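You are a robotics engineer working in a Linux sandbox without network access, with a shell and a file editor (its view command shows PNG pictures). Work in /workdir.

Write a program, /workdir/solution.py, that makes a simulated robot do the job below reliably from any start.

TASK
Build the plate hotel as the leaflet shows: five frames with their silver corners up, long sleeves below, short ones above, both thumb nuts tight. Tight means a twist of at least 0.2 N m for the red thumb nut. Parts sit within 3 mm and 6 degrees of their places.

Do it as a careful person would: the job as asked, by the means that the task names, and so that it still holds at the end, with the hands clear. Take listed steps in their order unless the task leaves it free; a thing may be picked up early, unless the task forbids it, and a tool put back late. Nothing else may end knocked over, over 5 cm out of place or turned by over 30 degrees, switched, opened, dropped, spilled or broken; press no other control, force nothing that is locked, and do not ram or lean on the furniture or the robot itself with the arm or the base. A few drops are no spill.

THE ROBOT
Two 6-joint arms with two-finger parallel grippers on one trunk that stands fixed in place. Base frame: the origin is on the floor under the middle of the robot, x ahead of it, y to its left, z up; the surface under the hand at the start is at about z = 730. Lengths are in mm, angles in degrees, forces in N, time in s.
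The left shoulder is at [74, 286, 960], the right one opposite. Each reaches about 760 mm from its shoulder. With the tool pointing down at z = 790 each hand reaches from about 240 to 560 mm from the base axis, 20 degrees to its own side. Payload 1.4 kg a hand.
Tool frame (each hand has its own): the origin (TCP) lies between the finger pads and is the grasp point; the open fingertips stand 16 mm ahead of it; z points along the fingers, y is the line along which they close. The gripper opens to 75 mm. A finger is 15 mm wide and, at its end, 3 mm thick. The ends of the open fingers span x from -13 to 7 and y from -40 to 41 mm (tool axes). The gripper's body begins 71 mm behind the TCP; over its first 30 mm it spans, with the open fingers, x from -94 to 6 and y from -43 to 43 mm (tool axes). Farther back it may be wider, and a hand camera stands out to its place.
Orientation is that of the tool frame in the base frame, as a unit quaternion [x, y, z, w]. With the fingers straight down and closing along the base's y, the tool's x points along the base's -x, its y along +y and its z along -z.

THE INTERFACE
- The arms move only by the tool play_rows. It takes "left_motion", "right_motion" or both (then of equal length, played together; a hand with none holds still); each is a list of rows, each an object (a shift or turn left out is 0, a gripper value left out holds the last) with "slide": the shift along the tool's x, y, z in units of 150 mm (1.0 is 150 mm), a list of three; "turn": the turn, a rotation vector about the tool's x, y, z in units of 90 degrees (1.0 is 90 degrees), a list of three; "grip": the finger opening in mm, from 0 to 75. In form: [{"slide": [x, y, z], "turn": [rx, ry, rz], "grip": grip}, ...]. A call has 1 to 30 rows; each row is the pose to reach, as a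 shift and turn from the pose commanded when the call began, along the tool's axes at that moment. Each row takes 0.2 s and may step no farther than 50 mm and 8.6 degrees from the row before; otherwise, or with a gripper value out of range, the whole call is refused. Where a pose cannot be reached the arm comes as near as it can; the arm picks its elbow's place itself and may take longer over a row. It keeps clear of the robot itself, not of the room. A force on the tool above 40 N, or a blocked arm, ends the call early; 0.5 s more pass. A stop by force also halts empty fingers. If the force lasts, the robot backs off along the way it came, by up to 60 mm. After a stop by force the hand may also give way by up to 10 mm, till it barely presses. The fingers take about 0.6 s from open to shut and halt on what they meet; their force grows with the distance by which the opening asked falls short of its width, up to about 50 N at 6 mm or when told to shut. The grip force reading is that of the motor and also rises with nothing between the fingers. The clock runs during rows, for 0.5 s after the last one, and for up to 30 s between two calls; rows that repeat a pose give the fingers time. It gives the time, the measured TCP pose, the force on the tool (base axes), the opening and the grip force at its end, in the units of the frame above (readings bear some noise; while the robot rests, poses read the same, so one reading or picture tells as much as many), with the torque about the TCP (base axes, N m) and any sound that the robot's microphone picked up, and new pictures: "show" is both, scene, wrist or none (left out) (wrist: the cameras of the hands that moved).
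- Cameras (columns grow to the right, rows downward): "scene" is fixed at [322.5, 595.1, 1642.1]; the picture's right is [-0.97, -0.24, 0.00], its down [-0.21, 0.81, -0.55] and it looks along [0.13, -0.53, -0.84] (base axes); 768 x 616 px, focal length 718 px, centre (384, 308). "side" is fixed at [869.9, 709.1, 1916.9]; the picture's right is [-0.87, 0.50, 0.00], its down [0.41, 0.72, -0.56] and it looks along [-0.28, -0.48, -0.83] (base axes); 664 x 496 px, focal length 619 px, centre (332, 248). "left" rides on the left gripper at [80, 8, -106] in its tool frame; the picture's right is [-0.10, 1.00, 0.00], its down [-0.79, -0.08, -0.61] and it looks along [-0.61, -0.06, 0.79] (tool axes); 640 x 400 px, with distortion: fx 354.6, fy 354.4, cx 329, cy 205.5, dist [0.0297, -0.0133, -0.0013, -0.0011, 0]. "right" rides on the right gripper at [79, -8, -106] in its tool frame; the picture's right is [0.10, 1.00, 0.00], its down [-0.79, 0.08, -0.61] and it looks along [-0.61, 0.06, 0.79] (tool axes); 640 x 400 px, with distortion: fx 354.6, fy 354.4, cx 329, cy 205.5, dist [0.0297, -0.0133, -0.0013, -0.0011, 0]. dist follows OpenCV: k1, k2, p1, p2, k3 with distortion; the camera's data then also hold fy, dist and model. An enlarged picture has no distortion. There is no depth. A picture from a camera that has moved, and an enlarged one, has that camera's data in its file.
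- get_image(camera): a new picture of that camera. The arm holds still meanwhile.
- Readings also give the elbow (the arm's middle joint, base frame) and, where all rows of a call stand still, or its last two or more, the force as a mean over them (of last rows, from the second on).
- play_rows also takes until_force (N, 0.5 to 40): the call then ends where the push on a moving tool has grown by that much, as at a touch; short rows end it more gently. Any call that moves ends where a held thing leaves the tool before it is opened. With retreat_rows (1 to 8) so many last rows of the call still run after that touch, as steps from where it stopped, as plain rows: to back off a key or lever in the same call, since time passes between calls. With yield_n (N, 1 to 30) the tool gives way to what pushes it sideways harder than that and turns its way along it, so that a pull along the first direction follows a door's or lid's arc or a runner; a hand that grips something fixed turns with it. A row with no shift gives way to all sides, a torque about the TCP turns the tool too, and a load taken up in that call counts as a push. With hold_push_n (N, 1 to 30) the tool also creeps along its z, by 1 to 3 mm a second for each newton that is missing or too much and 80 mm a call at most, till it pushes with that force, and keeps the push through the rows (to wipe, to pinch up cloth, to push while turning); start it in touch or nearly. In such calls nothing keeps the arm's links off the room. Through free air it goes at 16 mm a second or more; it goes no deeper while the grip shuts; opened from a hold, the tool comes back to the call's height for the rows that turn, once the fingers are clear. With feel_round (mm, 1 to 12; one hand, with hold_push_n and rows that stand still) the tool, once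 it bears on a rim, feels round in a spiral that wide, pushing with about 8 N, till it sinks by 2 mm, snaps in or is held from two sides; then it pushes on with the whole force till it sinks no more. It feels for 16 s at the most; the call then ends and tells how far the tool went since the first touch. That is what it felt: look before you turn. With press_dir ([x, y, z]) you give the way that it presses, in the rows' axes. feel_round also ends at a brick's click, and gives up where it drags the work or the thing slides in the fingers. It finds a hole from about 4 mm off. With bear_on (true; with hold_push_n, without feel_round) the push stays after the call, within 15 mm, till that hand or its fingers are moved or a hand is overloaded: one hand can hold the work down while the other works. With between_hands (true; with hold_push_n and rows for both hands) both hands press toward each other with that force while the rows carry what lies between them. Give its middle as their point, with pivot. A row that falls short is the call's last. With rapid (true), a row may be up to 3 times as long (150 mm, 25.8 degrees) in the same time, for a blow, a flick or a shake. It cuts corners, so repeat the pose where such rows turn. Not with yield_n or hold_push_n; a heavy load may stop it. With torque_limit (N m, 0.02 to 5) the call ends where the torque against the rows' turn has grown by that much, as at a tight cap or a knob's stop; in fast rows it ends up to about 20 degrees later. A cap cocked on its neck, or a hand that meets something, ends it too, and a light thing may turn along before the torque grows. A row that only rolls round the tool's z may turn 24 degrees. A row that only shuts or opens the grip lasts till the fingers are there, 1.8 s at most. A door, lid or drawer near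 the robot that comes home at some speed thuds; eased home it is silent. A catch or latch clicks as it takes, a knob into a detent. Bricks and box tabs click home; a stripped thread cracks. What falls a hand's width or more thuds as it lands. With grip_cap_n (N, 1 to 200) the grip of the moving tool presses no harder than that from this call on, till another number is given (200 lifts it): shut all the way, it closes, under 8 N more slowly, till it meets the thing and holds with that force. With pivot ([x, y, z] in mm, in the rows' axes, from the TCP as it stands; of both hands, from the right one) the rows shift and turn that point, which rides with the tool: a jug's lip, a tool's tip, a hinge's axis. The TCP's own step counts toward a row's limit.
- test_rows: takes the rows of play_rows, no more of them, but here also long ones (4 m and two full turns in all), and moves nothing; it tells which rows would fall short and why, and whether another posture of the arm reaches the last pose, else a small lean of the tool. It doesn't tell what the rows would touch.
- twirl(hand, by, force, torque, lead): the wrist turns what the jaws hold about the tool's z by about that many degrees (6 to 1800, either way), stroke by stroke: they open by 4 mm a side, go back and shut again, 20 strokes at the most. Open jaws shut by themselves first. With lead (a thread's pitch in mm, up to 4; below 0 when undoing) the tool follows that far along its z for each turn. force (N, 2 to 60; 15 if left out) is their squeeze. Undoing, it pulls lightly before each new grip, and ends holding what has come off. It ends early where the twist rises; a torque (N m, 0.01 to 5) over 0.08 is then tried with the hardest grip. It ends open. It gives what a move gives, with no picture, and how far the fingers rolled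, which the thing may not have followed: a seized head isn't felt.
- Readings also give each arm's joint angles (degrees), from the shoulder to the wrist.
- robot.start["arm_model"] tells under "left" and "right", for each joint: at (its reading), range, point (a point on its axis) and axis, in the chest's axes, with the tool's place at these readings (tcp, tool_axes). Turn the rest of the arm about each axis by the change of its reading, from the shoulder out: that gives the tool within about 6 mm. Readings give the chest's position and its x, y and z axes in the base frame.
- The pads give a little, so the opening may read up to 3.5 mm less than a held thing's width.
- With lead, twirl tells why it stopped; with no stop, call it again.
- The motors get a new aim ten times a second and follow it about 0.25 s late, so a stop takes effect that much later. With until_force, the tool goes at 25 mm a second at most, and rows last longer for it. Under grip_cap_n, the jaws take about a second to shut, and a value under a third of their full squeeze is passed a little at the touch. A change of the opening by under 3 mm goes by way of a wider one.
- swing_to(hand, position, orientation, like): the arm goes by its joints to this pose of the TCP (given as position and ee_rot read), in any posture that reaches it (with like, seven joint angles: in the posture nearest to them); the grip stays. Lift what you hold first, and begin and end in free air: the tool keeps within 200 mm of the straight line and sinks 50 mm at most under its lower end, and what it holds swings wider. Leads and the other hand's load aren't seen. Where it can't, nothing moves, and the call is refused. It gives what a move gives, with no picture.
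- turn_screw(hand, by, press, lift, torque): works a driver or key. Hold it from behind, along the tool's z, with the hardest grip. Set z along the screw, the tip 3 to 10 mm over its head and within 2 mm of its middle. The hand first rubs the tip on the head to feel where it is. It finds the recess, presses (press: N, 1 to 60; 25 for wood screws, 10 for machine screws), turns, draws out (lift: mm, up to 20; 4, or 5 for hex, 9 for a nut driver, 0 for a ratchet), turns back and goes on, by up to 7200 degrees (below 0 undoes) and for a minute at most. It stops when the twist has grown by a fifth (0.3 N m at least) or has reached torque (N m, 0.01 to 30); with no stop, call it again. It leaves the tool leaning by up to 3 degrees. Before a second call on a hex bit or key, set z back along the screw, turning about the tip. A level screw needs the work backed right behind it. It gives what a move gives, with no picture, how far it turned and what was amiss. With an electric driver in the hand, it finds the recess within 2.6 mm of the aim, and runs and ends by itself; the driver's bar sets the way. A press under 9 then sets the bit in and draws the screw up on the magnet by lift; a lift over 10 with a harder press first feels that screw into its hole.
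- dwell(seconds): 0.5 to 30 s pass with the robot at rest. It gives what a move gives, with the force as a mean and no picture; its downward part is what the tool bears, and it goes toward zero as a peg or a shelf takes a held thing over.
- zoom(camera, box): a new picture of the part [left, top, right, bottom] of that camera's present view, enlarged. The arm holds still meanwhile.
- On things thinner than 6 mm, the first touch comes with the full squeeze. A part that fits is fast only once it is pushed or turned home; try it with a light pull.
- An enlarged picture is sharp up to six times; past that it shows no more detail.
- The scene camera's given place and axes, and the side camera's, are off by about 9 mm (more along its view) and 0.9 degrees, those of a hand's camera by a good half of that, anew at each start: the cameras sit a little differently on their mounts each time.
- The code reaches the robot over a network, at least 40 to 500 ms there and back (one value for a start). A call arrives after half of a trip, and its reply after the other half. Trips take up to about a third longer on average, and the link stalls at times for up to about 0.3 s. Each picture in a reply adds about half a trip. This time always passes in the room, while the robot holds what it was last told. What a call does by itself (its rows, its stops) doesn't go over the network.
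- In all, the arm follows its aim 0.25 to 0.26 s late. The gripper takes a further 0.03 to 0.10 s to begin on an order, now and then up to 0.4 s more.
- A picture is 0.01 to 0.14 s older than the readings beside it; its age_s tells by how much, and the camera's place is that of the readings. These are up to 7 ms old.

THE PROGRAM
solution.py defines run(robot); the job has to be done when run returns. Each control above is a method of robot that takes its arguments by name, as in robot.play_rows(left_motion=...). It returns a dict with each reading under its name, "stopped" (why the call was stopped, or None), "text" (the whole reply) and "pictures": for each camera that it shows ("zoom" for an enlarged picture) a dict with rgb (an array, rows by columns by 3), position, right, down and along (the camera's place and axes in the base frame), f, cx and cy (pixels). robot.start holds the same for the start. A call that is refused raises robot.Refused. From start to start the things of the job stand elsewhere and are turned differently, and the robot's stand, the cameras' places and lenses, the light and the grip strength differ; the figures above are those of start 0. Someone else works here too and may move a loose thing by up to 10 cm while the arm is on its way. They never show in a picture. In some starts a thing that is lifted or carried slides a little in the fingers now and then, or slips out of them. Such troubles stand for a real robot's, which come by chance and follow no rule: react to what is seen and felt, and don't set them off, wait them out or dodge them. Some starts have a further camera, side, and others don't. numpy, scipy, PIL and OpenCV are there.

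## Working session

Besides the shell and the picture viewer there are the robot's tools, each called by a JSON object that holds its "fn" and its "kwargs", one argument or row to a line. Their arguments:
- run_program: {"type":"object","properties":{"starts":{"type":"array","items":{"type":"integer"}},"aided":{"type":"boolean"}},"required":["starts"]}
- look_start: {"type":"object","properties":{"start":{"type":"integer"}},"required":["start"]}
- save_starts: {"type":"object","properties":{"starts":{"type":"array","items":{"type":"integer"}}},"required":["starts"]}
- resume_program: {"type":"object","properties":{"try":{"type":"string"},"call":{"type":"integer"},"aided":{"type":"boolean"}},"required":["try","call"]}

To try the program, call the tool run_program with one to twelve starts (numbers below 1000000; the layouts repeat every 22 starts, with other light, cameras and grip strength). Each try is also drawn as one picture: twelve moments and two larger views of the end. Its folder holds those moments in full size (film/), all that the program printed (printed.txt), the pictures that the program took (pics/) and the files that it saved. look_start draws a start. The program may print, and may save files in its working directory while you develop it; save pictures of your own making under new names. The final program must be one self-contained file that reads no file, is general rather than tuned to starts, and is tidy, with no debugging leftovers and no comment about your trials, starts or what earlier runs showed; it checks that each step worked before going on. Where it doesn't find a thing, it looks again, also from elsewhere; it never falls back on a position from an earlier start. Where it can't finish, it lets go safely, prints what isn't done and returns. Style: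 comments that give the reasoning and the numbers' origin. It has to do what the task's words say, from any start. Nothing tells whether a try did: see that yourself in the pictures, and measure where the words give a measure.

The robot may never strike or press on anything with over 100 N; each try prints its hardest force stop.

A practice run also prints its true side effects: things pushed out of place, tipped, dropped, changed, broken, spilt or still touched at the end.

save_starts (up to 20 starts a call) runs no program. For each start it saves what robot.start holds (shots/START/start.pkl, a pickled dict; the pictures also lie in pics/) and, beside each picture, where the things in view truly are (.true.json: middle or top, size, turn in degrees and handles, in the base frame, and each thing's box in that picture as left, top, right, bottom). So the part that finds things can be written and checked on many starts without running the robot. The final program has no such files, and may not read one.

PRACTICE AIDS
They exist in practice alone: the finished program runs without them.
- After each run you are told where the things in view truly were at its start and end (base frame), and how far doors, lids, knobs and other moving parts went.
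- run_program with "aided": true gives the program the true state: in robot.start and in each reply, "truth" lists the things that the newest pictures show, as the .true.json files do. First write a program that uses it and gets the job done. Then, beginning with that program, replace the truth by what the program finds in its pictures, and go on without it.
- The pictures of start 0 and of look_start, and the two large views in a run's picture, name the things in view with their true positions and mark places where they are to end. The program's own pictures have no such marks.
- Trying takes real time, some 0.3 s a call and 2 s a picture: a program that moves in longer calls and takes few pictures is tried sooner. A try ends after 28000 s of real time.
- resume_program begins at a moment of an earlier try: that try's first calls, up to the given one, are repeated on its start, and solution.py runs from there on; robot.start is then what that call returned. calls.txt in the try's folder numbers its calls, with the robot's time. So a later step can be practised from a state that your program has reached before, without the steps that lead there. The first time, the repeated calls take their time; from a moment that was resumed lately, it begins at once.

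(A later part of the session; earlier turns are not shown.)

```bash
cd /workdir; cat dev/m5.py; cat dev/m4.py
```

```text
# ---------------------------------------------------------------- finding things

CELL = 3.5
GROUND = np.stack(np.meshgrid(np.arange(170, 920, CELL), np.arange(-640, 600, CELL), TABLE + 7, indexing='ij'), -1)[:, :, 0]
# The peg plate lies across the table, right in front of the robot.
PLATE_AREA = (GROUND[..., 0] > 230) & (GROUND[..., 0] < 560) & (abs(GROUND[..., 1]) < 180)


@lru_cache(None)
def stencils(kind):
    """Yaws, and for each a flat part from above: weights that sum to 1 where it is dark, to -1 next to that."""
    shape, steps = SHAPES[kind], np.arange(-38, 39) * CELL
    X = np.stack(np.meshgrid(steps, steps, shape.height, indexing='ij'), -1)[:, :, 0]
    yaws, out = np.arange(84, 97, 2) * DEG if kind == 'plate' else np.arange(24) * np.pi / 24, []
    for yaw in yaws:
        d = shape.distance(X @ about(2, yaw))
        dark, light = d == 0, (d > 3) & (d < 18)
        if kind == 'plate':
            dark = (d > 0) & (d < CELL)
            light = (d < 14) & ~dark
        out.append(np.float32(dark / dark.sum() - light / light.sum()))
    return yaws, out


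def flat_guesses(view, eye, hidden, kind):
    """Poses at which the picture, laid onto the table, looks like a flat part of this kind."""
    X = apply(inv(eye), GROUND)
    uv = view.px(X)
    known = view.inside(uv) & (X[..., 2] > 50) & (sample(np.float32(hidden), uv) == 0)
    if known.sum() < 500:
        return []
    level = sample(view.mix('dark'), uv)
    level = np.uint8(np.where(known, level, np.percentile(level[known], 60)))
    if kind == 'plate':
        # It is hardly lighter than the table, but a thin dark seam runs round it.
        like = np.clip(cv2.morphologyEx(level, cv2.MORPH_BLACKHAT, np.ones((5, 5))) / (level + 1.) / .1, 0, 1)
    else:
        table = cv2.blur(cv2.dilate(cv2.medianBlur(level, 7), np.ones((41, 41))), (41, 41))
        like = np.clip((.75 - level / (table + 1.)) / .25, 0, 1) - .5
    yaws, masks = stencils(kind)
    scores = np.array([cv2.filter2D(np.float32(like * known), -1, mask) for mask in masks])
    best = scores.max(0)
    likely = (best > .25) & PLATE_AREA if kind == 'plate' else best > .55
    peaks = sorted(np.argwhere(likely & (best == cv2.dilate(best, np.ones((17, 17))))), key=lambda p: -best[tuple(p)])
    return [flat(*GROUND[i, j, :2], yaws[scores[:, i, j].argmax()]) for i, j in peaks[:6]]


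def blobs(view, colour):
    """Convex outlines of the patches of a colour."""
    patches = cv2.findContours(view.patches(colour), cv2.RETR_EXTERNAL, cv2.CHAIN_APPROX_NONE)[0]
    return [np.float32(cv2.convexHull(p)[:, 0]) for p in patches if cv2.contourArea(p) > 25]


def barrel_guesses(view, eye, hidden, kind, floor):
    """Poses, standing or lying, that explain the patches of a small part's colour."""
    shape, found = SHAPES[kind], []
    # A sleeve is alike at both ends; a nut may also lie the other way round, or on its head.
    turns = np.r_[[np.eye(3)], about(2, np.arange(12) * np.pi / 12) @ about(1, np.pi / 2)]
    turns = np.r_[turns, turns @ about(0, np.pi)] if kind == 'nut' else turns
    for blob in blobs(view, shape.colour):
        moments = cv2.moments(blob)
        middle = np.array([moments['m10'], moments['m01']]) / moments['m00']
        ray, options = eye[:3, :3] @ view.ray(middle), []
        if ray[2] > -.2 or hidden[int(middle[1]), int(middle[0])] or not view.inside(blob, 2).all():
            continue
        for R in turns:
            rise = shape.height / 2 if abs(R[2, 2]) > .5 else shape.radius
            at = lambda z: eye[:3, 3] + ray * (z + rise - eye[2, 3]) / ray[2]
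            T = pose(at(floor(at(TABLE + 3))) - shape.height / 2 * R[:, 2], R)
            drawn = cv2.convexHull(np.float32(view.px(apply(inv(eye) @ T, np.concatenate(shape.hulls)))))
            common = cv2.intersectConvexConvex(drawn, blob)[0]
            # Most parts stand, so standing wins a near tie.
            options.append((common / (cv2.contourArea(drawn) + moments['m00'] - common) + .03 * (R[2, 2] > .5), T))
        overlap, T = max(options, key=lambda o: o[0])
        if overlap > .6:
            found.append(T)
    return found


KIT = {'base': 1, 'frame': 5, 'long': 4, 'short': 4, 'nut': 2}
SINGLE = ('plate', 'base')


class World(Belief):
    """The belief, kept in step with what pictures show: parts turn up, move and vanish."""

    def __init__(self, arms):
        super().__init__(arms)
        self.fallen = set()

    def middle(self, part):
        return apply(self.where(part), [0, 0, part.shape.height / 2])

    def lose(self, part):
        self.forget(part)
        self.fallen.add(part.kind)

    def missing(self):
        """The kinds of which fewer are known than there should be."""
        return [kind for kind, count in {'plate': 1, **KIT}.items() if sum(p.kind == kind for p in self.parts) < count]

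    def room(self):
        """The peg plate's place, by which the table and all around it are known; None till it is found."""
        plates = self.loose('plate')
        return flat(*self.where(plates[0])[:2, 3], wrap(yaw_of(self.where(plates[0])) + np.pi / 2, np.pi)) if plates else None

    def on_table(self, p, margin=0.):
        """The table as measured from the peg plate, less the corner in which the leaflet stands."""
        x, y, _ = np.moveaxis(apply(inv(self.room()), p), -1, 0)
        return (x > margin - 125) & (abs(y) < 490 - margin) & (x < np.where(y > -130 - margin, 335, 500) - margin)

    def floor(self, p):
        """Height of what lies under a point: the table, or the top of a flat thing."""
        return max([TABLE] + [TABLE + part.shape.height for part in self.loose(*SINGLE)
                              if (abs(apply(inv(self.where(part)), p)[:2]) < part.shape.bounds[:2, 1]).all()])

    def survey(self, view):
        """Measure all parts in a view, and look for new ones.  Gives the parts that it showed."""
        eye, seen = self.where(view), []
        # Large near parts go first: they set the camera's pose right for the small ones.
        for part in sorted(self.parts, key=lambda p: (p.shape.colour != 'dark', norm(self.middle(p) - eye[:3, 3]))):
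            if part.holder is None or part.holder in SIGN:
                fit = self.see(view, part)
                if fit.taken:
                    seen.append(part)
                    part.votes = min(part.votes + 1, 2)
                elif fit.share > .6 and seen and part.holder is None:
                    part.votes = max(part.votes - 1, 0)
        for kind in ('plate', *KIT):
            if kind not in SINGLE or not any(p in seen or p.votes == 2 for p in self.loose(kind)):
                seen += self.discover(view, kind, seen)
        self.parts = [p for p in self.parts if p.votes > 0 or p.kind in SINGLE]
        return seen

    def discover(self, view, kind, seen):
        """Add the parts of a kind that a view shows besides those seen; each replaces what was thought to be there."""
        eye, found, small = self.where(view), [], isinstance(SHAPES[kind], Barrel)
        known = [p for p in self.parts if p.kind != 'plate' and (p in seen or p.holder is not None)]
        hidden = np.isfinite(self.depths(view, [p for p in known if p.shape.colour == SHAPES[kind].colour]))
        # A part that has fallen may have come to rest on another, higher and aslant.
        up, tilt = (6, 4) if kind in self.fallen else (1.5, 1.5) if small else (.1, .05)

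        def replaced(old, T):
            if old in known + found or old.kind in SINGLE:
                return old.kind == kind and kind in SINGLE
            return isinstance(old.shape, Barrel) == small and norm(self.middle(old) - T[:3, 3]) < (20 if small else 70)

        for T in barrel_guesses(view, eye, hidden, kind, self.floor) if small else flat_guesses(view, eye, hidden, kind):
            if self.room() is not None and not self.on_table(T[:3, 3], -25):
                continue
            part, before = Part(kind), self.parts
            self.parts = [old for old in before if not replaced(old, T)]
            self.put(part, T, (40, up, 10, tilt))
            if not self.see(view, part, .72, self.doubt(part, 4, max(up, 1), 4, max(tilt, 1))).taken:
                self.parts = before
            elif kind in SINGLE:
                self.restack(part)
                return [part]
            else:
                found.append(part)
        return found

    def restack(self, base):
        """What was stacked on a base that has been found anew goes with it, each part on the rod that it was on."""
        for part in self.stack() if base.kind == 'base' else ():
            if self.where(base)[:3, 0] @ self.where(part.holder)[:3, 0] < 0:
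                part.rest = pose(R=about(2, np.pi)) @ part.rest
            part.holder = base

    def stack(self):
        return [p for p in self.parts if isinstance(p.holder, Part)]

    def turned_over(self, view, part):
        """Whether a view fits a part clearly better the other way up; if so, that is believed from now on."""
        T, hidden = self.relation(view, part)[0], self.cover(view, part)
        over = pose([0, 0, part.shape.bounds[2, 1]], about(0, np.pi))
        same, other = (Fit(view, part.shape, T @ turn, self.doubt(part, 3, 1.5, 2, 1.5), hidden, True).sharp
                       for turn in (np.eye(4), over))
        say('  way up', part.kind, same, other)  # DEV
        if other > same + .06:
            self.put(part, self.where(part) @ over, (5, 2, 2, 2))
        return other > same + .06


# ---------------------------------------------------------------- moving and looking

def paced(side, path, stride):
    """Rows along a path of joint angles: one for each stride in mm, shorter ones at both ends."""
    fine = np.concatenate([np.linspace(a, b, 12, endpoint=False) for a, b in zip(path, path[1:])] + [path[-1:]])
    change = np.diff(fk(side, fine), axis=0)
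    # A turn of the hand or of a joint counts as the way of a point 250 mm off its axis.
    turn = np.maximum(norm(norm(change[:, :3, :3])) / np.sqrt(2), abs(np.diff(fine, axis=0)).max(1))
    way = np.r_[0, np.cumsum(np.maximum(norm(change[:, :3, 3]), 250 * turn))]
    shares = np.r_[.6, np.ones(int(way[-1] / stride)), .45, .15]
    return np.stack([np.interp(way[-1] * np.cumsum(shares) / shares.sum(), way, q) for q in fine.T], -1)


class Rig:
    """The robot with what is believed of it: moves to true poses and takes pictures."""

    def __init__(self, robot):
        self.robot, self.reply = robot, robot.start
        if restore(self): return  # DEV
        self.arms = {side: Arm(side, robot.start) for side in SIGN}
        self.world = Planner(self.arms)
        self.views = {name: View(name, picture) for name, picture in robot.start['pictures'].items()}
        for side, arm in self.arms.items():
            self.world.mounts[side] = inv(arm.read_pose) @ self.views[side].given

    def note(self, reply):
        self.reply = reply
        for arm in self.arms.values():
            arm.read(reply)

    def take_charge(self, side):
        """Swing to where the hand is: that is the one move after which its command is known for certain."""
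        arm = self.arms[side]
        q = np.clip(arm.q + arm.lead(arm.q), LOW, HIGH)
        T = fk(side, q)
        try:
            self.note(self.robot.swing_to(hand=side, position=T[:3, 3].tolist(), like=self.reply[side + '_joint angles'],
                                          orientation=Rotation.from_matrix(T[:3, :3]).as_quat().tolist()))
        except self.robot.Refused:
            say('swing refused', side)  # DEV
            return
        arm.command, arm.way, arm.astray = q, np.zeros(6), bool(self.reply['stopped'])

    def send(self, tracks, grip=None, **options):
        """Play tracks of joint commands, of equal length; grip is an opening for all hands that take part."""
        tracks = {side: np.clip(track, LOW, HIGH) for side, track in tracks.items()}
        tracks = subdivided(tracks, {side: self.arms[side].command for side in tracks})
        grip = {} if grip is None else {'grip': float(grip)}
        for i in range(0, max(map(len, tracks.values())), 30):
            rows = {s + '_motion': rows_for(s, self.arms[s].command, t[i:i + 30], grip) for s, t in tracks.items()}
            self.note(self.robot.play_rows(**rows, **options))
            for side, track in tracks.items():
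                self.arms[side].command = track[i:i + 30][-1]
                self.arms[side].astray |= 'short by' in self.reply['text']
            log(self)  # DEV
            if self.reply['stopped']:
                # A stop sets the commands of both arms to about where they are.
                for arm in self.arms.values():
                    arm.command, arm.astray = arm.q, True
                raise Mishap(self.reply['stopped'])
        for arm in self.arms.values():
            arm.pass_to(arm.q)

    def follow(self, paths, grip=None, free=True, **options):
        """Lead arms along paths of true joint angles.  In free air they have to arrive."""
        tracks = {}
        for side, path in paths.items():
            tracks[side] = self.arms[side].commands([q - self.world.slack(side, q) for q in np.r_[path, path[-1:]]])
        self.send(tracks, grip, **options)
        for side in paths if free else ():
            arm = self.arms[side]
            if abs(arm.strain()).max() > 4 * DEG:
                arm.astray = True
                say('held up', arm.strain() / DEG)  # DEV
                raise Mishap('the %s arm is held up' % side)

    def go(self, side, T, stride=30., **options):
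        """Move a hand along the straight line to a pose."""
        q, room = ik(side, blend(self.world.where(side), T, 6))
        if room.min() < 0:
            raise Mishap('the %s hand cannot reach so far' % side)
        self.follow({side: paced(side, np.r_[[self.world.joints(side)], q], stride)}, **options)

    def rise(self, side, height, stride):
        """Lift a hand straight up, by as much of this height as its reach allows."""
        poses = shifted(self.world.where(side), np.outer(np.linspace(0, height, 12), UP))
        self.go(side, poses[np.argmax(np.r_[ik(side, poses[1:])[1] < 2, True])], stride, free=False)

    def together(self, poses, stride, **options):
        """Move both hands in step through equally many poses."""
        paths = {side: np.r_[[self.world.joints(side)], ik(side, T)[0]] for side, T in poses.items()}
        rows = max(len(paced(side, path, stride)) for side, path in paths.items())
        t = np.interp(np.arange(1, rows + 1), [0, rows - 1, rows], [0, 1 - .3 / rows, 1])
        self.follow({side: np.stack([np.interp(t, np.linspace(0, 1, len(q)), q) for q in path.T], -1)
                     for side, path in paths.items()}, **options)

    def travel(self, side, q, **options):
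        """Move an arm to a posture, round all that is in the way."""
        if abs(q - self.world.joints(side)).max() > 2 * DEG or options:
            if self.arms[side].astray:
                self.take_charge(side)
            self.follow({side: paced(side, self.world.route(side, q), 36.)}, **options)

    def grip(self, sides, opening, **options):
        self.send({side: [self.arms[side].command] for side in sides}, opening, **options)

    def grips(self, side, width):
        """The pads give by up to 3.5 mm."""
        return -4.5 < self.arms[side].opening - width < 2

    def shut(self, sides, width, force=200):
        """Close on things of this width, and tell whether they are held.  Fingers that start late get more time."""
        for _ in range(3):
            self.grip(sides, 0, grip_cap_n=force)
            if all(self.arms[side].opening < width + 1 for side in sides):
                break
        return all(self.grips(side, width) for side in sides)

    def nudge(self, side, step):
        """Turn some joints a little.  The others get a command in the middle of their friction, and so stay."""
        arm, way, rows = self.arms[side], np.sign(step), 1 + int(abs(step).max() / (.35 * DEG))
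        first = arm.q + arm.lead(arm.q) + way * (arm.friction(arm.q) + LASH * (1 - way * arm.play))
        arm.way, arm.moved = np.where(way != 0, way, arm.way), way != 0
        self.send({side: [first + step * (k + 1) / rows for k in range(rows)]})

    def trim(self, side, goal, points, tolerance, tries, weights):
        """Bring points of the tool to where they lie at the goal pose; gives what is left, in mm.

        Each joint that moves errs, the elbow most, so the fewest and lightest joints do it."""
        arm, owed = self.arms[side], np.zeros(6)
        for attempt in range(tries + 1):
            T = self.world.where(side)
            here = apply(T, points)
            miss = (apply(goal, points) - here) * weights
            turn = T[:3, :3] @ untwist(inv(T) @ goal)[3:]
            say('   trim', (miss / weights).ravel(), turn / DEG)  # DEV
            if norm(miss).max() < tolerance or attempt == tries:
                return norm(miss).max()
            places, axes = chain(side, arm.q)[1:]
            A = np.concatenate([(np.cross(axes, p - places) * weights).T for p in here] + [30 * axes.T])
            b, options = np.r_[miss.ravel(), 30 * turn], []
            for used in np.array(list(np.ndindex((2,) * 6)))[1:]:
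                step = used * np.linalg.solve((A * used).T @ (A * used) + 15 ** 2 * np.eye(6), (A * used).T @ b)
                risk = norm(A.T) * used * JUDDER * np.where(np.sign(step) == arm.way, 1, 1.3)
                options.append((norm(A @ step - b) ** 2 + risk @ risk, step))
            # A joint that stuck gets the last step on top, or at least its judder.
            step, before = min(options, key=lambda o: o[0])[1], arm.q
            step = step + owed * (owed * step > 0)
            self.nudge(side, step)
            owed = np.sign(step) * np.maximum(abs(step), JUDDER) * (abs(arm.q - before) < .3 * abs(step))

    def sink(self, side, depth):
        """Lower a hand by its shoulder alone: at the height of the rod tips that is straight down."""
        places, axes = chain(side, self.arms[side].q)[1:]
        self.nudge(side, depth * np.eye(6)[1] / -np.cross(axes[1], self.world.where(side)[:3, 3] - places[1])[2])

    def jiggle(self, side, point):
        """Press a point of the tool down with 4 N while a side force of 2.5 N circles, to shake a hole down its chamfer.

        That is half of what would tip the base.  The elbow is left to stick; the other joints are led past their friction."""
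        arm = self.arms[side]
        T, places, axes = chain(side, arm.q)
        bend = lambda force: (np.cross(apply(T, point) - places, force) * axes).sum(1) / 1000 / STIFFNESS
        pressing = arm.q + arm.lead(arm.q) + bend(-4 * UP) + arm.friction(arm.q) * np.eye(6)[1]
        asides = [bend(2.5 * turn[:, 0]) for turn in about(2, np.arange(9) * 45 * DEG)]
        arm.way, arm.moved = np.zeros(6), np.zeros(6, bool)
        self.send({side: [pressing + aside + np.sign(aside) * arm.friction(arm.q) * [1, 0, 0, 1, 1, 1] for aside in asides] + [pressing]})

    def view_of(self, camera, picture):
        view = View(camera, picture)
        if camera in SIGN:
            # A hand camera's data tell the arm's pose more finely, and more lately, than the readings.
            arm = self.arms[camera]
            arm.q = ik(camera, view.given @ inv(self.world.mounts[camera]))[0]
            arm.pass_to(arm.q)
        return view

    def look(self, camera):
        reply = self.robot.get_image(camera=camera)
        TRUTH[:] = reply.get('truth') or []  # DEV
        return self.view_of(camera, reply['pictures'][camera])

    def zoom(self, camera, points, margin):
        """Enlarge the part of a camera's view that shows these points of the room, with a margin in mm."""
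        view = self.views[camera]
        X = apply(inv(self.world.where(view)), points)
        uv, pad = view.px(X), margin * view.f[0] / max(X[:, 2].min(), 50)
        half = np.clip(((np.ptp(uv, axis=0) / 2 + pad) / view.size).max(), 1 / 12, .5) * view.size
        middle = np.clip((uv.min(0) + uv.max(0)) / 2, half, view.size - half)
        box = [int(v) for v in np.r_[middle - half, middle + half]]
        return self.view_of(camera, self.robot.zoom(camera=camera, box=box)['pictures']['zoom'])
```

```bash
cd /workdir; cat dev/m6.py
```

```text
# ---------------------------------------------------------------- planning

class Mishap(Exception):
    """A step did not go as planned."""


OTHER = {'left': 'right', 'right': 'left'}
# Gaps are told apart up to FAR.  PAD is the middle of the pads' tips in the tool frame, HOVER the
# height above a grasp from which the hand takes its last look and at which it clears standing sleeves.
FAR, PAD, HOVER = 30., np.array([-2.5, 0, 12.]), 55.
# A rod would roll out from between the very tips, so it is held farther in.
PALM = np.array([-7., 0, 4.])
# The room that the finished hotel takes up, and the room round it in which nothing is set down.
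TOWER, YARD = (Slab('dark', [(-102 - m, 102 + m, -52 - m, 52 + m, 0, 218)], [], 8) for m in (0, 23))
# A stacked frame together with the space under it, which no hand is to enter.
STOREY = Slab('dark', [(-68, 68, -47, 47, -40, 12), (-99, 99, -15.5, 15.5, -40, 12)], SILVER_CORNERS, 8)


def beads(a, b, n, radius):
    return np.c_[np.linspace(a, b, n), np.full(n, radius)]


@lru_cache(None)
def hand_balls(side):
    """Balls (x, y, z, radius) in the tool frame that cover the shut hand, and the way in which each opens."""
    finger = np.concatenate([beads((6 - r, y, z), (x + r, y, z), 4, r) for z, x, y, r in (
        (14.5, -10, 1.5, 2.5), (9, -14, 2, 3), (3, -20, 2.5, 3.5), (-4, -26, 3.5, 4.5), (-13, -34, 5, 6),
        (-24, -43, 8, 8), (-38, -55, 11, 11), (-56, -75, 14, 14))])
    y = 9 * SIGN[side]
    body = np.concatenate([beads((x, -30, -86), (x, 30, -86), 4, 19) for x in (-9, -32, -56, -79)] + [
        beads((0, -38, -63), (0, 38, -63), 6, 10), beads((-44, 0, -115), (-44, 0, -175), 3, 37),
        beads((5, y, -122), (70, y, -122), 7, 10), [(92, y, -122, 18)]])
    opens = np.outer(np.repeat([.5, -.5, 0], [len(finger), len(finger), len(body)]), [0, 1, 0, 0])
    return np.r_[finger, finger * [1, -1, 1, 1], body], opens


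def balls(side, q, opening, held=np.zeros((0, 3))):
    """The balls of a hand, the points that it holds, and its arm, for an array of postures."""
    T, places, axes = chain(side, q)
    shut, opens = hand_balls(side)
    own = np.r_[shut + opens * opening, np.c_[held, np.full(len(held), 2)]]
    own = np.dstack([own[:, :3] @ T[:, :3, :3].transpose(0, 2, 1) + T[:, None, :3, 3], np.tile(own[:, 3], (len(q), 1))])
    shoulder, elbow, knuckle, wrist = places[:, 1:5].transpose(1, 0, 2)
    links = ((shoulder + elbow) / 2, elbow, 3, 38), (elbow, knuckle, 7, 42), (knuckle, wrist - 70 * axes[:, 4], 3, 40)
    return np.hstack([own] + [np.dstack([np.linspace(a, b, n, axis=1), np.full((len(q), n), r)]) for a, b, n, r in links])


def spread(points, poses):
    """Points as balls, at each of an array of poses."""
    X = points @ poses[:, :3, :3].transpose(0, 2, 1) + poses[:, None, :3, 3]
    return np.dstack([X, np.zeros(X.shape[:2])])


class Cloud:
    """Balls as an obstacle."""

    def __init__(self, cloud):
        self.centres, self.radii = cloud[:, :3], cloud[:, 3]
        self.bounds = np.stack([(self.centres.T - self.radii).min(1), (self.centres.T + self.radii).max(1)], -1)

    def distance(self, X):
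        return (norm(X[:, None] - self.centres) - self.radii).min(1)


def gap(cloud, shape, T=np.eye(4)):
    """For each row of balls, its least distance from a shape at T."""
    extent = apply(T, corners(*shape.bounds.ravel()))
    reach = cloud[..., 3:] + FAR
    row, column = np.nonzero(((cloud[..., :3] + reach > extent.min(0)) & (cloud[..., :3] - reach < extent.max(0))).all(-1))
    out, near = np.full(len(cloud), FAR), cloud[row, column]
    np.minimum.at(out, row, shape.distance(apply(inv(T), near[:, :3])) - near[:, 3])
    return out


def holding(p, azimuth, tilt):
    """The tool pose that has its pads at p."""
    return tool(p, azimuth, tilt) @ pose(-PAD)


def bearing(side, p):
    """Distance and direction of a place from a shoulder."""
    d = np.asarray(p)[..., :2] - root(side)[:2]
    return norm(d), np.arctan2(d[..., 1], d[..., 0])


def sweep(start, goal, turn):
    """Poses on the way along the table from one place to another, with this turn on the way."""
    t = np.linspace(0, 1, 9)
    return pose(start[:3, 3] + np.outer(t, (goal - start)[:3, 3]), about(2, yaw_of(start) + t * turn))


class Haul:
    """How a hand holds one of the rods to drag the base.  A rod is round, so the hand need not turn with it."""

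    def __init__(self, side, end, height, tilt, aside):
        self.side, self.pad, self.tilt, self.aside = side, np.array([end * SPAN, 0, height, 1]), tilt * DEG, aside * DEG

    def poses(self, way, back=0.):
        """Tool poses for poses of the base; with `back`, so many mm before the rod."""
        pads = (way @ self.pad)[..., :3]
        azimuth = bearing(self.side, pads)[1] + self.aside
        return tool(pads - back * about(2, azimuth)[..., 0] + back / 3 * UP, azimuth, self.tilt) @ pose(-PALM)


class Grasp:
    """The tool's pose in a part's frame when it holds it (`held`), and when it comes to take it."""

    def __init__(self, pad, azimuth, tilt, width, threads, cost=0., askew=0):
        self.held, self.coming = (holding(pad, a * DEG, tilt * DEG) for a in (azimuth, azimuth + askew))
        self.width, self.opening = width, width + 18 + abs(askew) / 3
        self.tilt, self.threads, self.cost = tilt * DEG, threads, cost


def pitch_of(T):
    """How a part at T rests, as its turn about its own y: 0 upright, 90 or 270 lying, 180 on its head."""
    return round(np.arctan2(-T[2, 0], T[2, 2]) / (90 * DEG)) % 4 * 90


@lru_cache(None)
def grasps(kind, side, pitch):
    """A tilted hand reaches farther and can follow a part farther down its rod, but its camera hangs lower."""
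    if kind == 'frame':
        # Across an ear and the short bar behind it, a frame can't droop and the rod passes between the
        # fingers.  The other grasps only serve to fetch it; one that comes askew turns the frame as it shuts.
        spots = [((75.5, 0, 11), 47, a) for a in (-90, 90)] + [
            ((x, y, z), width, a) for x, y, z, width in ((-38, 39, 10, 16), (0, 39, 10, 16), (38, 39, 10, 16), (86, 0, 8, 31))
            for a in (0, 180)]
        return [Grasp(pad, azimuth, tilt, width, azimuth == -90 * SIGN[side] and not askew,
                      abs(tilt - 38) / 3 + abs(askew) + (width != 47) * abs(pad[0]) / 4, askew)
                for pad, width, azimuth in spots for tilt in (22, 28, 34, 40, 45, 50) for askew in (0, -16, 16)
                if (tilt > 40 or not askew) and pitch == 0]
    width, height = 2 * SHAPES[kind].radius, {'long': 28, 'short': 15, 'nut': 13}[kind]
    if pitch == 0:
        # At the very end of its reach the hand takes a sleeve by its top, with the very tips.
        return [Grasp((0, 0, height), 0, tilt, width, True, abs(tilt - 37) / 2) for tilt in (15, 22, 28, 33, 38, 44, 50, 56)] + [
            Grasp((-2, 0, SHAPES[kind].height - 4), 0, tilt, width, False, tilt / 2) for tilt in (54, 58, 61)]
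    if kind != 'nut':
        return [Grasp((0, 0, height), 0, tilt, width, tilt <= 100, abs(tilt - 75) / 3) for tilt in range(60, 141, 10)]
    # At the table a hand can tilt from -38 to 55 degrees, which is just enough to give a nut a quarter turn.
    return [Grasp((0, 0, 5.5 if pitch == 180 else 11.5), 0, pitch + tilt, width, False) for tilt in (-38, -35, 0, 30, 52, 55)]


class Hold:
    """One way to take a part that stands at `stance`: its cost, the arm's balls, the parts in the way."""

    def __init__(self, part, side, grasp, stance, cost, cloud):
        self.part, self.side, self.grasp, self.stance, self.cost, self.cloud = part, side, grasp, stance, cost, cloud
        self.pose, self.blockers, self.shut_in = stance @ grasp.coming, [], False

    def resembles(self, other):
        apart = self.pose - other.pose
        return self.side == other.side and norm(apart[:3, 3]) < 25 and abs(apart[:3, :3]).max() < .2

    def can_rest(self, pitch):
        """Whether the hand's tilt allows it to set the part down at this pitch."""
        return pitch == pitch_of(self.stance) or -39 * DEG < wrap(self.grasp.tilt - pitch * DEG) < 56 * DEG


class Planner(World):
    """Chooses grasps, places, viewpoints and ways by reach and by clearance."""

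    def __init__(self, arms):
        super().__init__(arms)
        self.failed_holds, self.failed_views, self.site = [], [], None

    @contextmanager
    def supposing(self, part, T):
        """Plan for a while as if a loose part were at T."""
        was, part.rest = part.rest, T @ inv(twist(self.x[self.slots[part]]))
        try:
            yield
        finally:
            part.rest = was

    def base(self):
        return self.loose('base')[0]

    def held(self, side):
        return next((p for p in self.parts if p.holder == side), None)

    def solid(self, part):
        """A part as an obstacle: a shape and its pose."""
        return STOREY if part.kind == 'frame' and part in self.stack() else part.shape, self.where(part)

    def end(self, side):
        """Each arm serves the rod on its own side; this is the way to that rod along the base's x."""
        return np.sign(self.where(self.base())[1, 0]) * SIGN[side]

    def threaded(self, side):
        return [p for p in self.stack() if p.rest[0, 3] * self.end(side) > -9]

    def top(self, side):
        """How high the base and what is stacked on it reach at a side's rod."""
        return SHAPES['base'].height + sum(p.shape.height for p in self.threaded(side))

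    def due(self):
        """The sides whose rods are ready for the next part."""
        return [side for side in SIGN if self.top(side) <= self.top(OTHER[side])]

    def seat(self, kind, side, foot, azimuth=0.):
        """A part's pose on a side's rod, its foot so high above the table, held from this azimuth."""
        T = self.where(self.base()) @ pose([0, 0, foot], about(2, (self.end(side) < 0) * np.pi))
        return T if kind == 'frame' else pose(apply(T, [SPAN, 0, 0]), about(2, np.asarray(azimuth, float)))

    def postures(self, side, T):
        """Joint angles for tool poses, and a cost that grows toward the ends of reach and is endless beyond."""
        q, room = ik(side, T)
        read = q - self.x[self.slots[side, 'zero']]
        spare = np.minimum(read - LOW, HIGH - read).min(-1) / DEG
        cost = 60 / np.maximum(room, 1) + 40 / np.maximum(spare, 1) + 8 * q[..., 4] ** 2
        return q, np.where((room > 2.5) & (spare > 4) & (abs(q[..., 4]) < 75 * DEG), cost, np.inf)

    def cloud(self, side, q):
        """Balls of an arm with what it now holds."""
        part = self.held(side)
        held = [] if part is None else [apply(inv(self.where(side)) @ self.where(part), part.shape.skin)]
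        return balls(side, q, self.arms[side].opening, *held)

    def room_gap(self, cloud, leaflet=True):
        """Distance from the table, from the trunk, and from the walls and the leaflet as they stand about the peg plate.

        The leaflet leans back from somewhere beyond 295 mm.  A part that lies farther off shows that it isn't there."""
        gaps = [cloud[..., 2] - TABLE, box_distance(cloud[..., :3], TRUNK) - 12]
        if self.room() is not None:
            x, y, z = apply(inv(self.room()), cloud[..., :3]).transpose(2, 0, 1)
            gaps += [515 - abs(y), np.maximum(295 + z / 5 - x, -90 - y)][:1 + leaflet]
        return np.minimum((np.min(gaps, 0) - cloud[..., 3]).min(1), FAR)

    def clearance(self, cloud, but=(), arm=None):
        """Distance from the room, from all parts that no hand holds, and from an arm as it stands."""
        gaps = [gap(cloud, *self.solid(p)) for p in self.parts if p.holder not in SIGN and p not in but]
        if arm:
            gaps.append(gap(cloud, Cloud(self.cloud(arm, self.joints(arm)[None])[0] + [0, 0, 0, 12])))
        return np.min([self.room_gap(cloud)] + gaps, 0)

    def route(self, side, goal):
        """The shortest clear way to a posture, by a raised and drawn-in posture near each end."""
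        ends, stops = np.array([self.joints(side), goal]), []
        clear = lambda q: self.clearance(self.cloud(side, q), arm=OTHER[side])
        moves = np.array(np.meshgrid([0, -50, -110, -190], [0, -70, 70], [0, 40, 90, 160, 250])).reshape(3, -1).T
        for q in ends:
            vias = pose(moves @ about(2, q[0]).T) @ fk(side, q)
            vias, cost = self.postures(side, np.r_[vias[1:], tool(vias[:, :3, 3], q[0], 25 * DEG)])
            vias = vias[np.isfinite(cost)]
            stops.append(np.r_[[q], vias[clear(vias) > 12]])
        least, tips = clear(ends), fk(side, ends)[:, :3, 3]

        @lru_cache(None)
        def shortfall(a, b):
            """The way should keep 22 mm clear, except near its ends, where it must only not come closer."""
            q = paced(side, np.array([a, b]), 14.)
            wanted = (least - 2 + .25 * norm(fk(side, q)[:, None, :3, 3] - tips)).min(1).clip(None, 22)
            return ((wanted - clear(q)) / wanted.clip(4)).max()

        paths = np.stack(np.broadcast_arrays(ends[0], stops[0][:, None], stops[1], goal), 2).reshape(-1, 4, 6)
        paths = paths[norm(np.diff(paths, axis=1) * [2, 2, 1.5, 1, 1, .7]).sum(1).argsort()[:2500]]
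        for leeway in (0, .4, .8):
            for path in paths:
                if all(shortfall(tuple(path[i]), tuple(path[i + 1])) <= leeway for i in (0, 2, 1)):
                    return path
        raise Mishap('there is no clear way for the %s arm' % side)

    def stances(self, part, side):
        """The poses that a part may be taken to stand at, as it looks alike in all of them."""
        T, middle = self.where(part), self.middle(part)
        if part.kind == 'frame':
            return T @ pose(R=about(2, np.array([0, np.pi])))
        if abs(T[2, 2]) < .7:
            turn = about(2, np.arctan2(T[1, 2], T[0, 2])) @ about(1, np.pi / 2)
            turns = np.array([turn, turn @ about(2 if part.kind == 'nut' else 0, np.pi)])
        else:
            turns = about(2, bearing(side, middle)[1] + np.arange(-105, 106, 15) * DEG) @ about(1, np.pi * (T[2, 2] < 0))
        return pose(middle - part.shape.height / 2 * turns[..., 2], turns)

    def holds(self, part):
        """All ways in which a hand can reach a loose part without meeting anything fixed."""
        out = []
        for side in SIGN:
            every = self.stances(part, side)
            for pitch in set(map(pitch_of, every)):
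                stances = every[[pitch_of(T) == pitch for T in every]]
                for grasp in grasps(part.kind, side, pitch):
                    q, cost = self.postures(side, np.array([stances, pose(HOVER * UP) @ stances]) @ grasp.coming)
                    for i in np.flatnonzero(np.isfinite(cost.sum(0))):
                        out.append(Hold(part, side, grasp, stances[i], grasp.cost + cost[:, i].max(),
                                        balls(side, q[:, i], grasp.opening).reshape(-1, 4)))
        if not out:
            return []
        cloud = np.array([hold.cloud for hold in out])
        fixed = np.minimum(self.room_gap(cloud, leaflet=False), gap(cloud, part.shape, self.where(part)) + 3)
        for other in self.parts:
            if other is not part and other.holder not in SIGN:
                gaps = gap(cloud, *self.solid(other))
                if other.kind == 'plate':
                    fixed = np.minimum(fixed, gaps)
                for i in np.flatnonzero(gaps < 12):
                    out[i].cost += 12 - max(gaps[i], 0)
                    if other.kind == 'base' or other.holder is not None:
                        out[i].shut_in |= gaps[i] < 8
                    elif gaps[i] < 3 and other.kind != 'plate':
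                        out[i].blockers.append(other)
        for hold, least in zip(out, fixed):
            hold.cost += 2 * max(5 - least, 0) + 100 * len(hold.blockers) + 40 * sum(map(hold.resembles, self.failed_holds))
        return sorted((hold for hold, least in zip(out, fixed) if least > .5), key=lambda hold: hold.cost)

    def threading(self, kind, side, held, width):
        """The cost of putting a part that is held so on a side's rod, and the azimuth to do it from."""
        azimuths = bearing(side, self.seat('nut', side, 0)[:3, 3])[1] + np.array([0, -12, 12]) * DEG
        seats = np.array([self.seat(kind, side, ROD_TOP + h, a) for a in azimuths for h in (24, -10)])
        q, cost = self.postures(side, seats @ held)
        cost = cost.reshape(-1, 2).max(1) + np.where(self.clearance(balls(side, q[1::2], width + 16)) > 0, 0, np.inf)
        return cost.min(), azimuths[cost.argmin()]

    def stroke(self, side, held):
        """The azimuths between which a hand can turn a nut on its rod, the anticlockwise one first."""
        azimuths = bearing(side, self.seat('nut', side, 0)[:3, 3])[1] + np.arange(-75, 76, 5) * DEG
        q, cost = self.postures(side, self.seat('nut', side, ROD_TOP - 5, azimuths) @ held)
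        nuts = [p for p in self.stack() if p.kind == 'nut']
        bad = (cost > 25) | (self.clearance(balls(side, q, 44), but=nuts) < 4)
        first, last = (np.argmax(np.r_[half[1:], True]) for half in (bad[15:], bad[15::-1]))
        return azimuths[15 + first], azimuths[15 - last]

    def depth(self, side, held, kind, azimuth, opening):
        """The least height of its foot to which a hand can follow a part down its rod."""
        feet = np.linspace(ROD_TOP - 10, self.top(side) + .5, 30)
        q, cost = self.postures(side, np.array([self.seat(kind, side, foot, azimuth) for foot in feet]) @ held)
        bad = np.isinf(cost) | (self.clearance(balls(side, q, opening)) < 3)
        return feet[np.argmax(np.r_[bad[1:], True])]

    def best_hold(self, part, side):
        """The cheapest way for a side to take a part and thread it, with its cost."""
        known, best = {}, (np.inf, None)
        for hold in self.holds(part):
            if hold.side == side and hold.grasp.threads and not hold.shut_in and hold.cost < best[0]:
                if hold.grasp not in known:
                    known[hold.grasp] = self.threading(part.kind, side, hold.grasp.held, hold.grasp.width)[0]
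                best = min(best, (hold.cost + known[hold.grasp], hold), key=lambda option: option[0])
        return best

    def fetching(self, part):
        """The ways to take a part only to put it elsewhere."""
        return [hold for hold in self.holds(part) if not hold.shut_in]

    def handy(self, part, sides):
        """Whether one of the sides can take a part and thread it, or any hand can stand a lying nut up."""
        if part.kind == 'nut' and self.where(part)[2, 2] < .7:
            return any(hold.can_rest(0) and hold.cost < 60 for hold in self.fetching(part))
        return min(self.best_hold(part, side)[0] for side in sides) < 90

    def spot(self, hold, pitch, sides, keep):
        """A free place at which this hold can set its part down at a pitch, and at which it is handy for the sides.

        `keep` lists further shapes, with their poses, that it has to stay clear of."""
        part, side, lying = hold.part, hold.side, pitch % 180
        rise = part.shape.radius if lying else part.shape.height / 2
        grid = np.stack(np.meshgrid(np.arange(220, 640, 20.), np.arange(-480, 481, 20.), TABLE + rise), -1).reshape(-1, 3)
        poses = pose(grid[self.on_table(grid, 25), None], about(2, np.arange(24) * 15 * DEG) @ about(1, pitch * DEG))
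        poses = poses.reshape(-1, 4, 4) @ pose(-part.shape.height / 2 * UP)
        q, cost = self.postures(side, poses @ hold.grasp.held)
        cost += self.postures(side, pose(HOVER * UP) @ poses @ hold.grasp.held)[1] / 4
        # A part is easiest to take some 420 mm from the shoulder, a frame across the arm, a lying sleeve along it.
        for served in sides:
            distance, direction = bearing(served, poses[:, :3, 3])
            axis = poses[:, :2, 2 if lying else 1]
            askew = abs(wrap(np.arctan2(axis[:, 1], axis[:, 0]) - direction, np.pi)) / DEG
            cost += (abs(distance - 420) / 5 + askew / 3 * bool(lying or part.kind == 'frame')) / len(sides)
        cost += norm(poses[:, :3, 3] - hold.stance[:3, 3]) / 40
        poses, q, cost = (a[np.isfinite(cost)] for a in (poses, q, cost))
        skin = spread(part.shape.skin, poses)
        others = keep + [(p.shape, self.where(p)) for p in self.parts if p.holder is None and p is not part]
        free = np.min([gap(skin, *other) for other in others], 0)
        cost += (FAR - free) + np.where((free > 14) & self.on_table(skin[..., :3], 15).all(1), 0, np.inf)
        order = np.argsort(cost)[:min(np.isfinite(cost).sum(), 600)]
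        order = order[self.clearance(balls(side, q[order], hold.grasp.opening), but=[part]) > .5]
        # Places that differ little from one that has been tried are passed over.
        tried, axis = [], 0 if part.kind == 'frame' else 2
        for T in poses[order]:
            if len(tried) < 30 and not any(norm((T - old)[:3, 3]) < 25 and norm((T - old)[:3, axis]) < .3 for old in tried):
                with self.supposing(part, T), self.supposing(self.base(), self.site):
                    if self.handy(part, sides):
                        return T
                tried.append(T)
        return None

    def station(self):
        """The way along which to drag the base, with the hands' hauls, and the parts to fetch away before that.

        Where the base may stay there are no hauls."""
        start, room = self.where(self.base()), self.room()
        goals = [flat(room[0, 3] + x, y, yaw * DEG)
                 for x in (115, 145, 180) for y in range(-120, 121, 30) for yaw in (72, 90, 108)]
        turns = [(T, wrap(yaw_of(T) + half - yaw_of(start))) for T in goals for half in (0, np.pi)]
        ways = np.array([sweep(start, start, 0)] + [sweep(start, T, turn) for T, turn in turns if abs(turn) < 115 * DEG])
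        cost, chores = np.zeros(len(ways)), [[] for _ in ways]
        for i, T in enumerate(ways[:, -1]):
            rods = sorted(apply(T, [(end * SPAN, 0, 0) for end in BOTH]), key=lambda p: -p[1])
            # Beyond 560 mm from its shoulder a hand has no room to turn a nut; it takes frames square to the base.
            far = max(bearing(side, rod)[0] for side, rod in zip(SIGN, rods))
            askew = abs(wrap(yaw_of(T) - np.pi / 2, np.pi)) / DEG
            cost[i] = max(far - 500, 0) + 2 * askew + 300 * (far > 565 or askew > 20)
        cost[1:] += 110 + 40 * len(self.stack()) + norm(ways[1:, -1] - start)[:, :3].sum(1) / 20
        for part in self.loose('plate', 'frame', 'long', 'short', 'nut'):
            gaps = TOWER.distance(spread(apply(self.where(part), part.shape.skin), inv(ways.reshape(-1, 4, 4)))[..., :3])
            gaps = gaps.min(1).reshape(len(ways), -1)
            swept = gaps.min(1) < np.minimum(10, gaps[:, 0] - 2)
            if part.kind == 'plate':
                cost[swept] = np.inf
                continue
            holds = self.holds(part)
            now = min([hold.cost for hold in holds if not hold.shut_in], default=np.inf)
            cloud = np.array([hold.cloud for hold in holds[::len(holds) // 40 + 1]])
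            for i in np.flatnonzero(np.isfinite(cost)):
                if swept[i] or holds and gap(cloud, TOWER, ways[i, -1]).max() < 10:
                    cost[i] += min(20 + now / 2, 900)
                    chores[i].append((now, part))
        for i in cost.argsort()[:np.isfinite(cost).sum()]:
            first = [part for now, part in sorted(chores[i], key=lambda chore: chore[0]) if now < np.inf]
            hauls = self.hauls(ways[i], first) if i else None
            if hauls or i == 0:
                say('station', i, ways[i, -1, :2, 3], yaw_of(ways[i, -1]) / DEG, cost[i], 'best', cost.min(), 'stay', cost[0], [(p.kind, self.where(p)[:2, 3].round(), round(c, 0)) for c, p in chores[i]])  # DEV
                self.site = ways[i, -1]
                return ways[i], hauls, first

    def hauls(self, way, but):
        """How both hands can drag the base along a way, once the parts `but` are gone; None if they can't.

        The lower they hold the rods the less the base tips, but the nearer the cameras come to the table."""
        options, own = {side: [] for side in SIGN}, [self.base()] + self.stack()
        heights = [h for h in (90, 110, 135, 165, 195) if h > max(map(self.top, SIGN)) + 25]
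        for side in SIGN:
            for height, tilt, aside in product(heights, (42, 50, 58, 64), (-20, 0, 20)):
                haul = Haul(side, np.sign(way[-1, 1, 0]) * SIGN[side], height, tilt, aside)
                q, cost = self.postures(side, np.r_[haul.poses(way[:1], 45), haul.poses(way), haul.poses(way[-1:], 45)])
                if np.isfinite(cost).all():
                    cloud = balls(side, q, 40)
                    if min(gap(c[None], SHAPES['base'], T)[0] for c, T in zip(cloud[1:], way)) > 5:
                        spare = self.clearance(cloud, but + own).min()
                        options[side].append((cost.max() + height / 4 + 3 * max(15 - spare, 0), haul, cloud, spare))
        pairs = product(*([option for option in options[side] if option[3] > 6] for side in SIGN))
        for a, b in sorted(pairs, key=lambda pair: pair[0][0] + pair[1][0])[:150]:
            if all(gap(x[None], Cloud(y))[0] > 20 for x, y in zip(a[2], b[2])):
                return a[1], b[1]
        return None

    def viewpoint(self, side, points, busy):
        """A posture from which a side's camera sees the points well, across the line of the other, busy hand."""
        aim, worker = points.mean(0), self.cloud(OTHER[side], busy[None])[0]
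        azimuth, rise, distance, pitch, aside = (a.ravel() for a in np.meshgrid(
            np.arange(24) * 15 * DEG, np.array([18, 30, 44]) * DEG, [240, 300, 370], np.array([16, 28]) * DEG,
            np.array([-18, 0, 18]) * DEG))
        # The camera looks 38 degrees off the fingers, which fill the far half of its picture.
        eyes = aim - distance[:, None] * tool(aim, azimuth, np.pi / 2 - rise)[:, :3, 2]
        T = tool(eyes, azimuth + aside, np.pi / 2 - rise - pitch) @ pose(-self.mounts[side][:3, 3])
        q, cost = self.postures(side, T)
        line = fk(OTHER[side], busy)[:3, :3] @ [0, 1, 0]
        cost += distance / 12 + rise / DEG / 4 + 15 * abs(aside) - 40 * (about(2, azimuth)[:, :, 0] @ line) ** 2
        q, cost, T, eyes = (a[np.isfinite(cost)] for a in (q, cost, T, eyes))
        cloud = balls(side, q, 75)
        cost += np.where(np.minimum(self.clearance(cloud), gap(cloud, Cloud(worker + [0, 0, 0, 20]))) > 25, 0, np.inf)
        shown = self.views_of(side, T, points) & ~self.behind(eyes, points, worker[worker[:, 3] > 2])
        cost += 80 * (1 - shown.mean(1)) + 30 * sum(norm(eyes - eye) < 90 for eye in self.failed_views)
        if not np.isfinite(cost).any():
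            raise Mishap('the %s hand finds no place to look from' % side)
        return q[cost.argmin()]

    def distrust(self, side):
        """Have later viewpoints keep away from where a hand's camera is now."""
        self.failed_views.append(apply(self.where(side), self.mounts[side][:3, 3]))

    def views_of(self, side, T, points):
        """Which points a hand's camera has in its picture from each tool pose; it sees 42 by 29 degrees to each side."""
        X = spread(points, inv(T @ self.mounts[side]))
        return (abs(X[..., :2]) < X[..., 2:3] * [.8, .5]).all(-1)

    @staticmethod
    def behind(eyes, points, cloud):
        """Which points the balls hide from each eye."""
        rays = (points - eyes[:, None])[:, :, None]
        to = (cloud[:, :3] - eyes[:, None])[:, None]
        t = np.clip((rays * to).sum(-1) / (rays * rays).sum(-1), 0, 1)
        return (norm(to - t[..., None] * rays) < cloud[:, 3]).any(-1)
```

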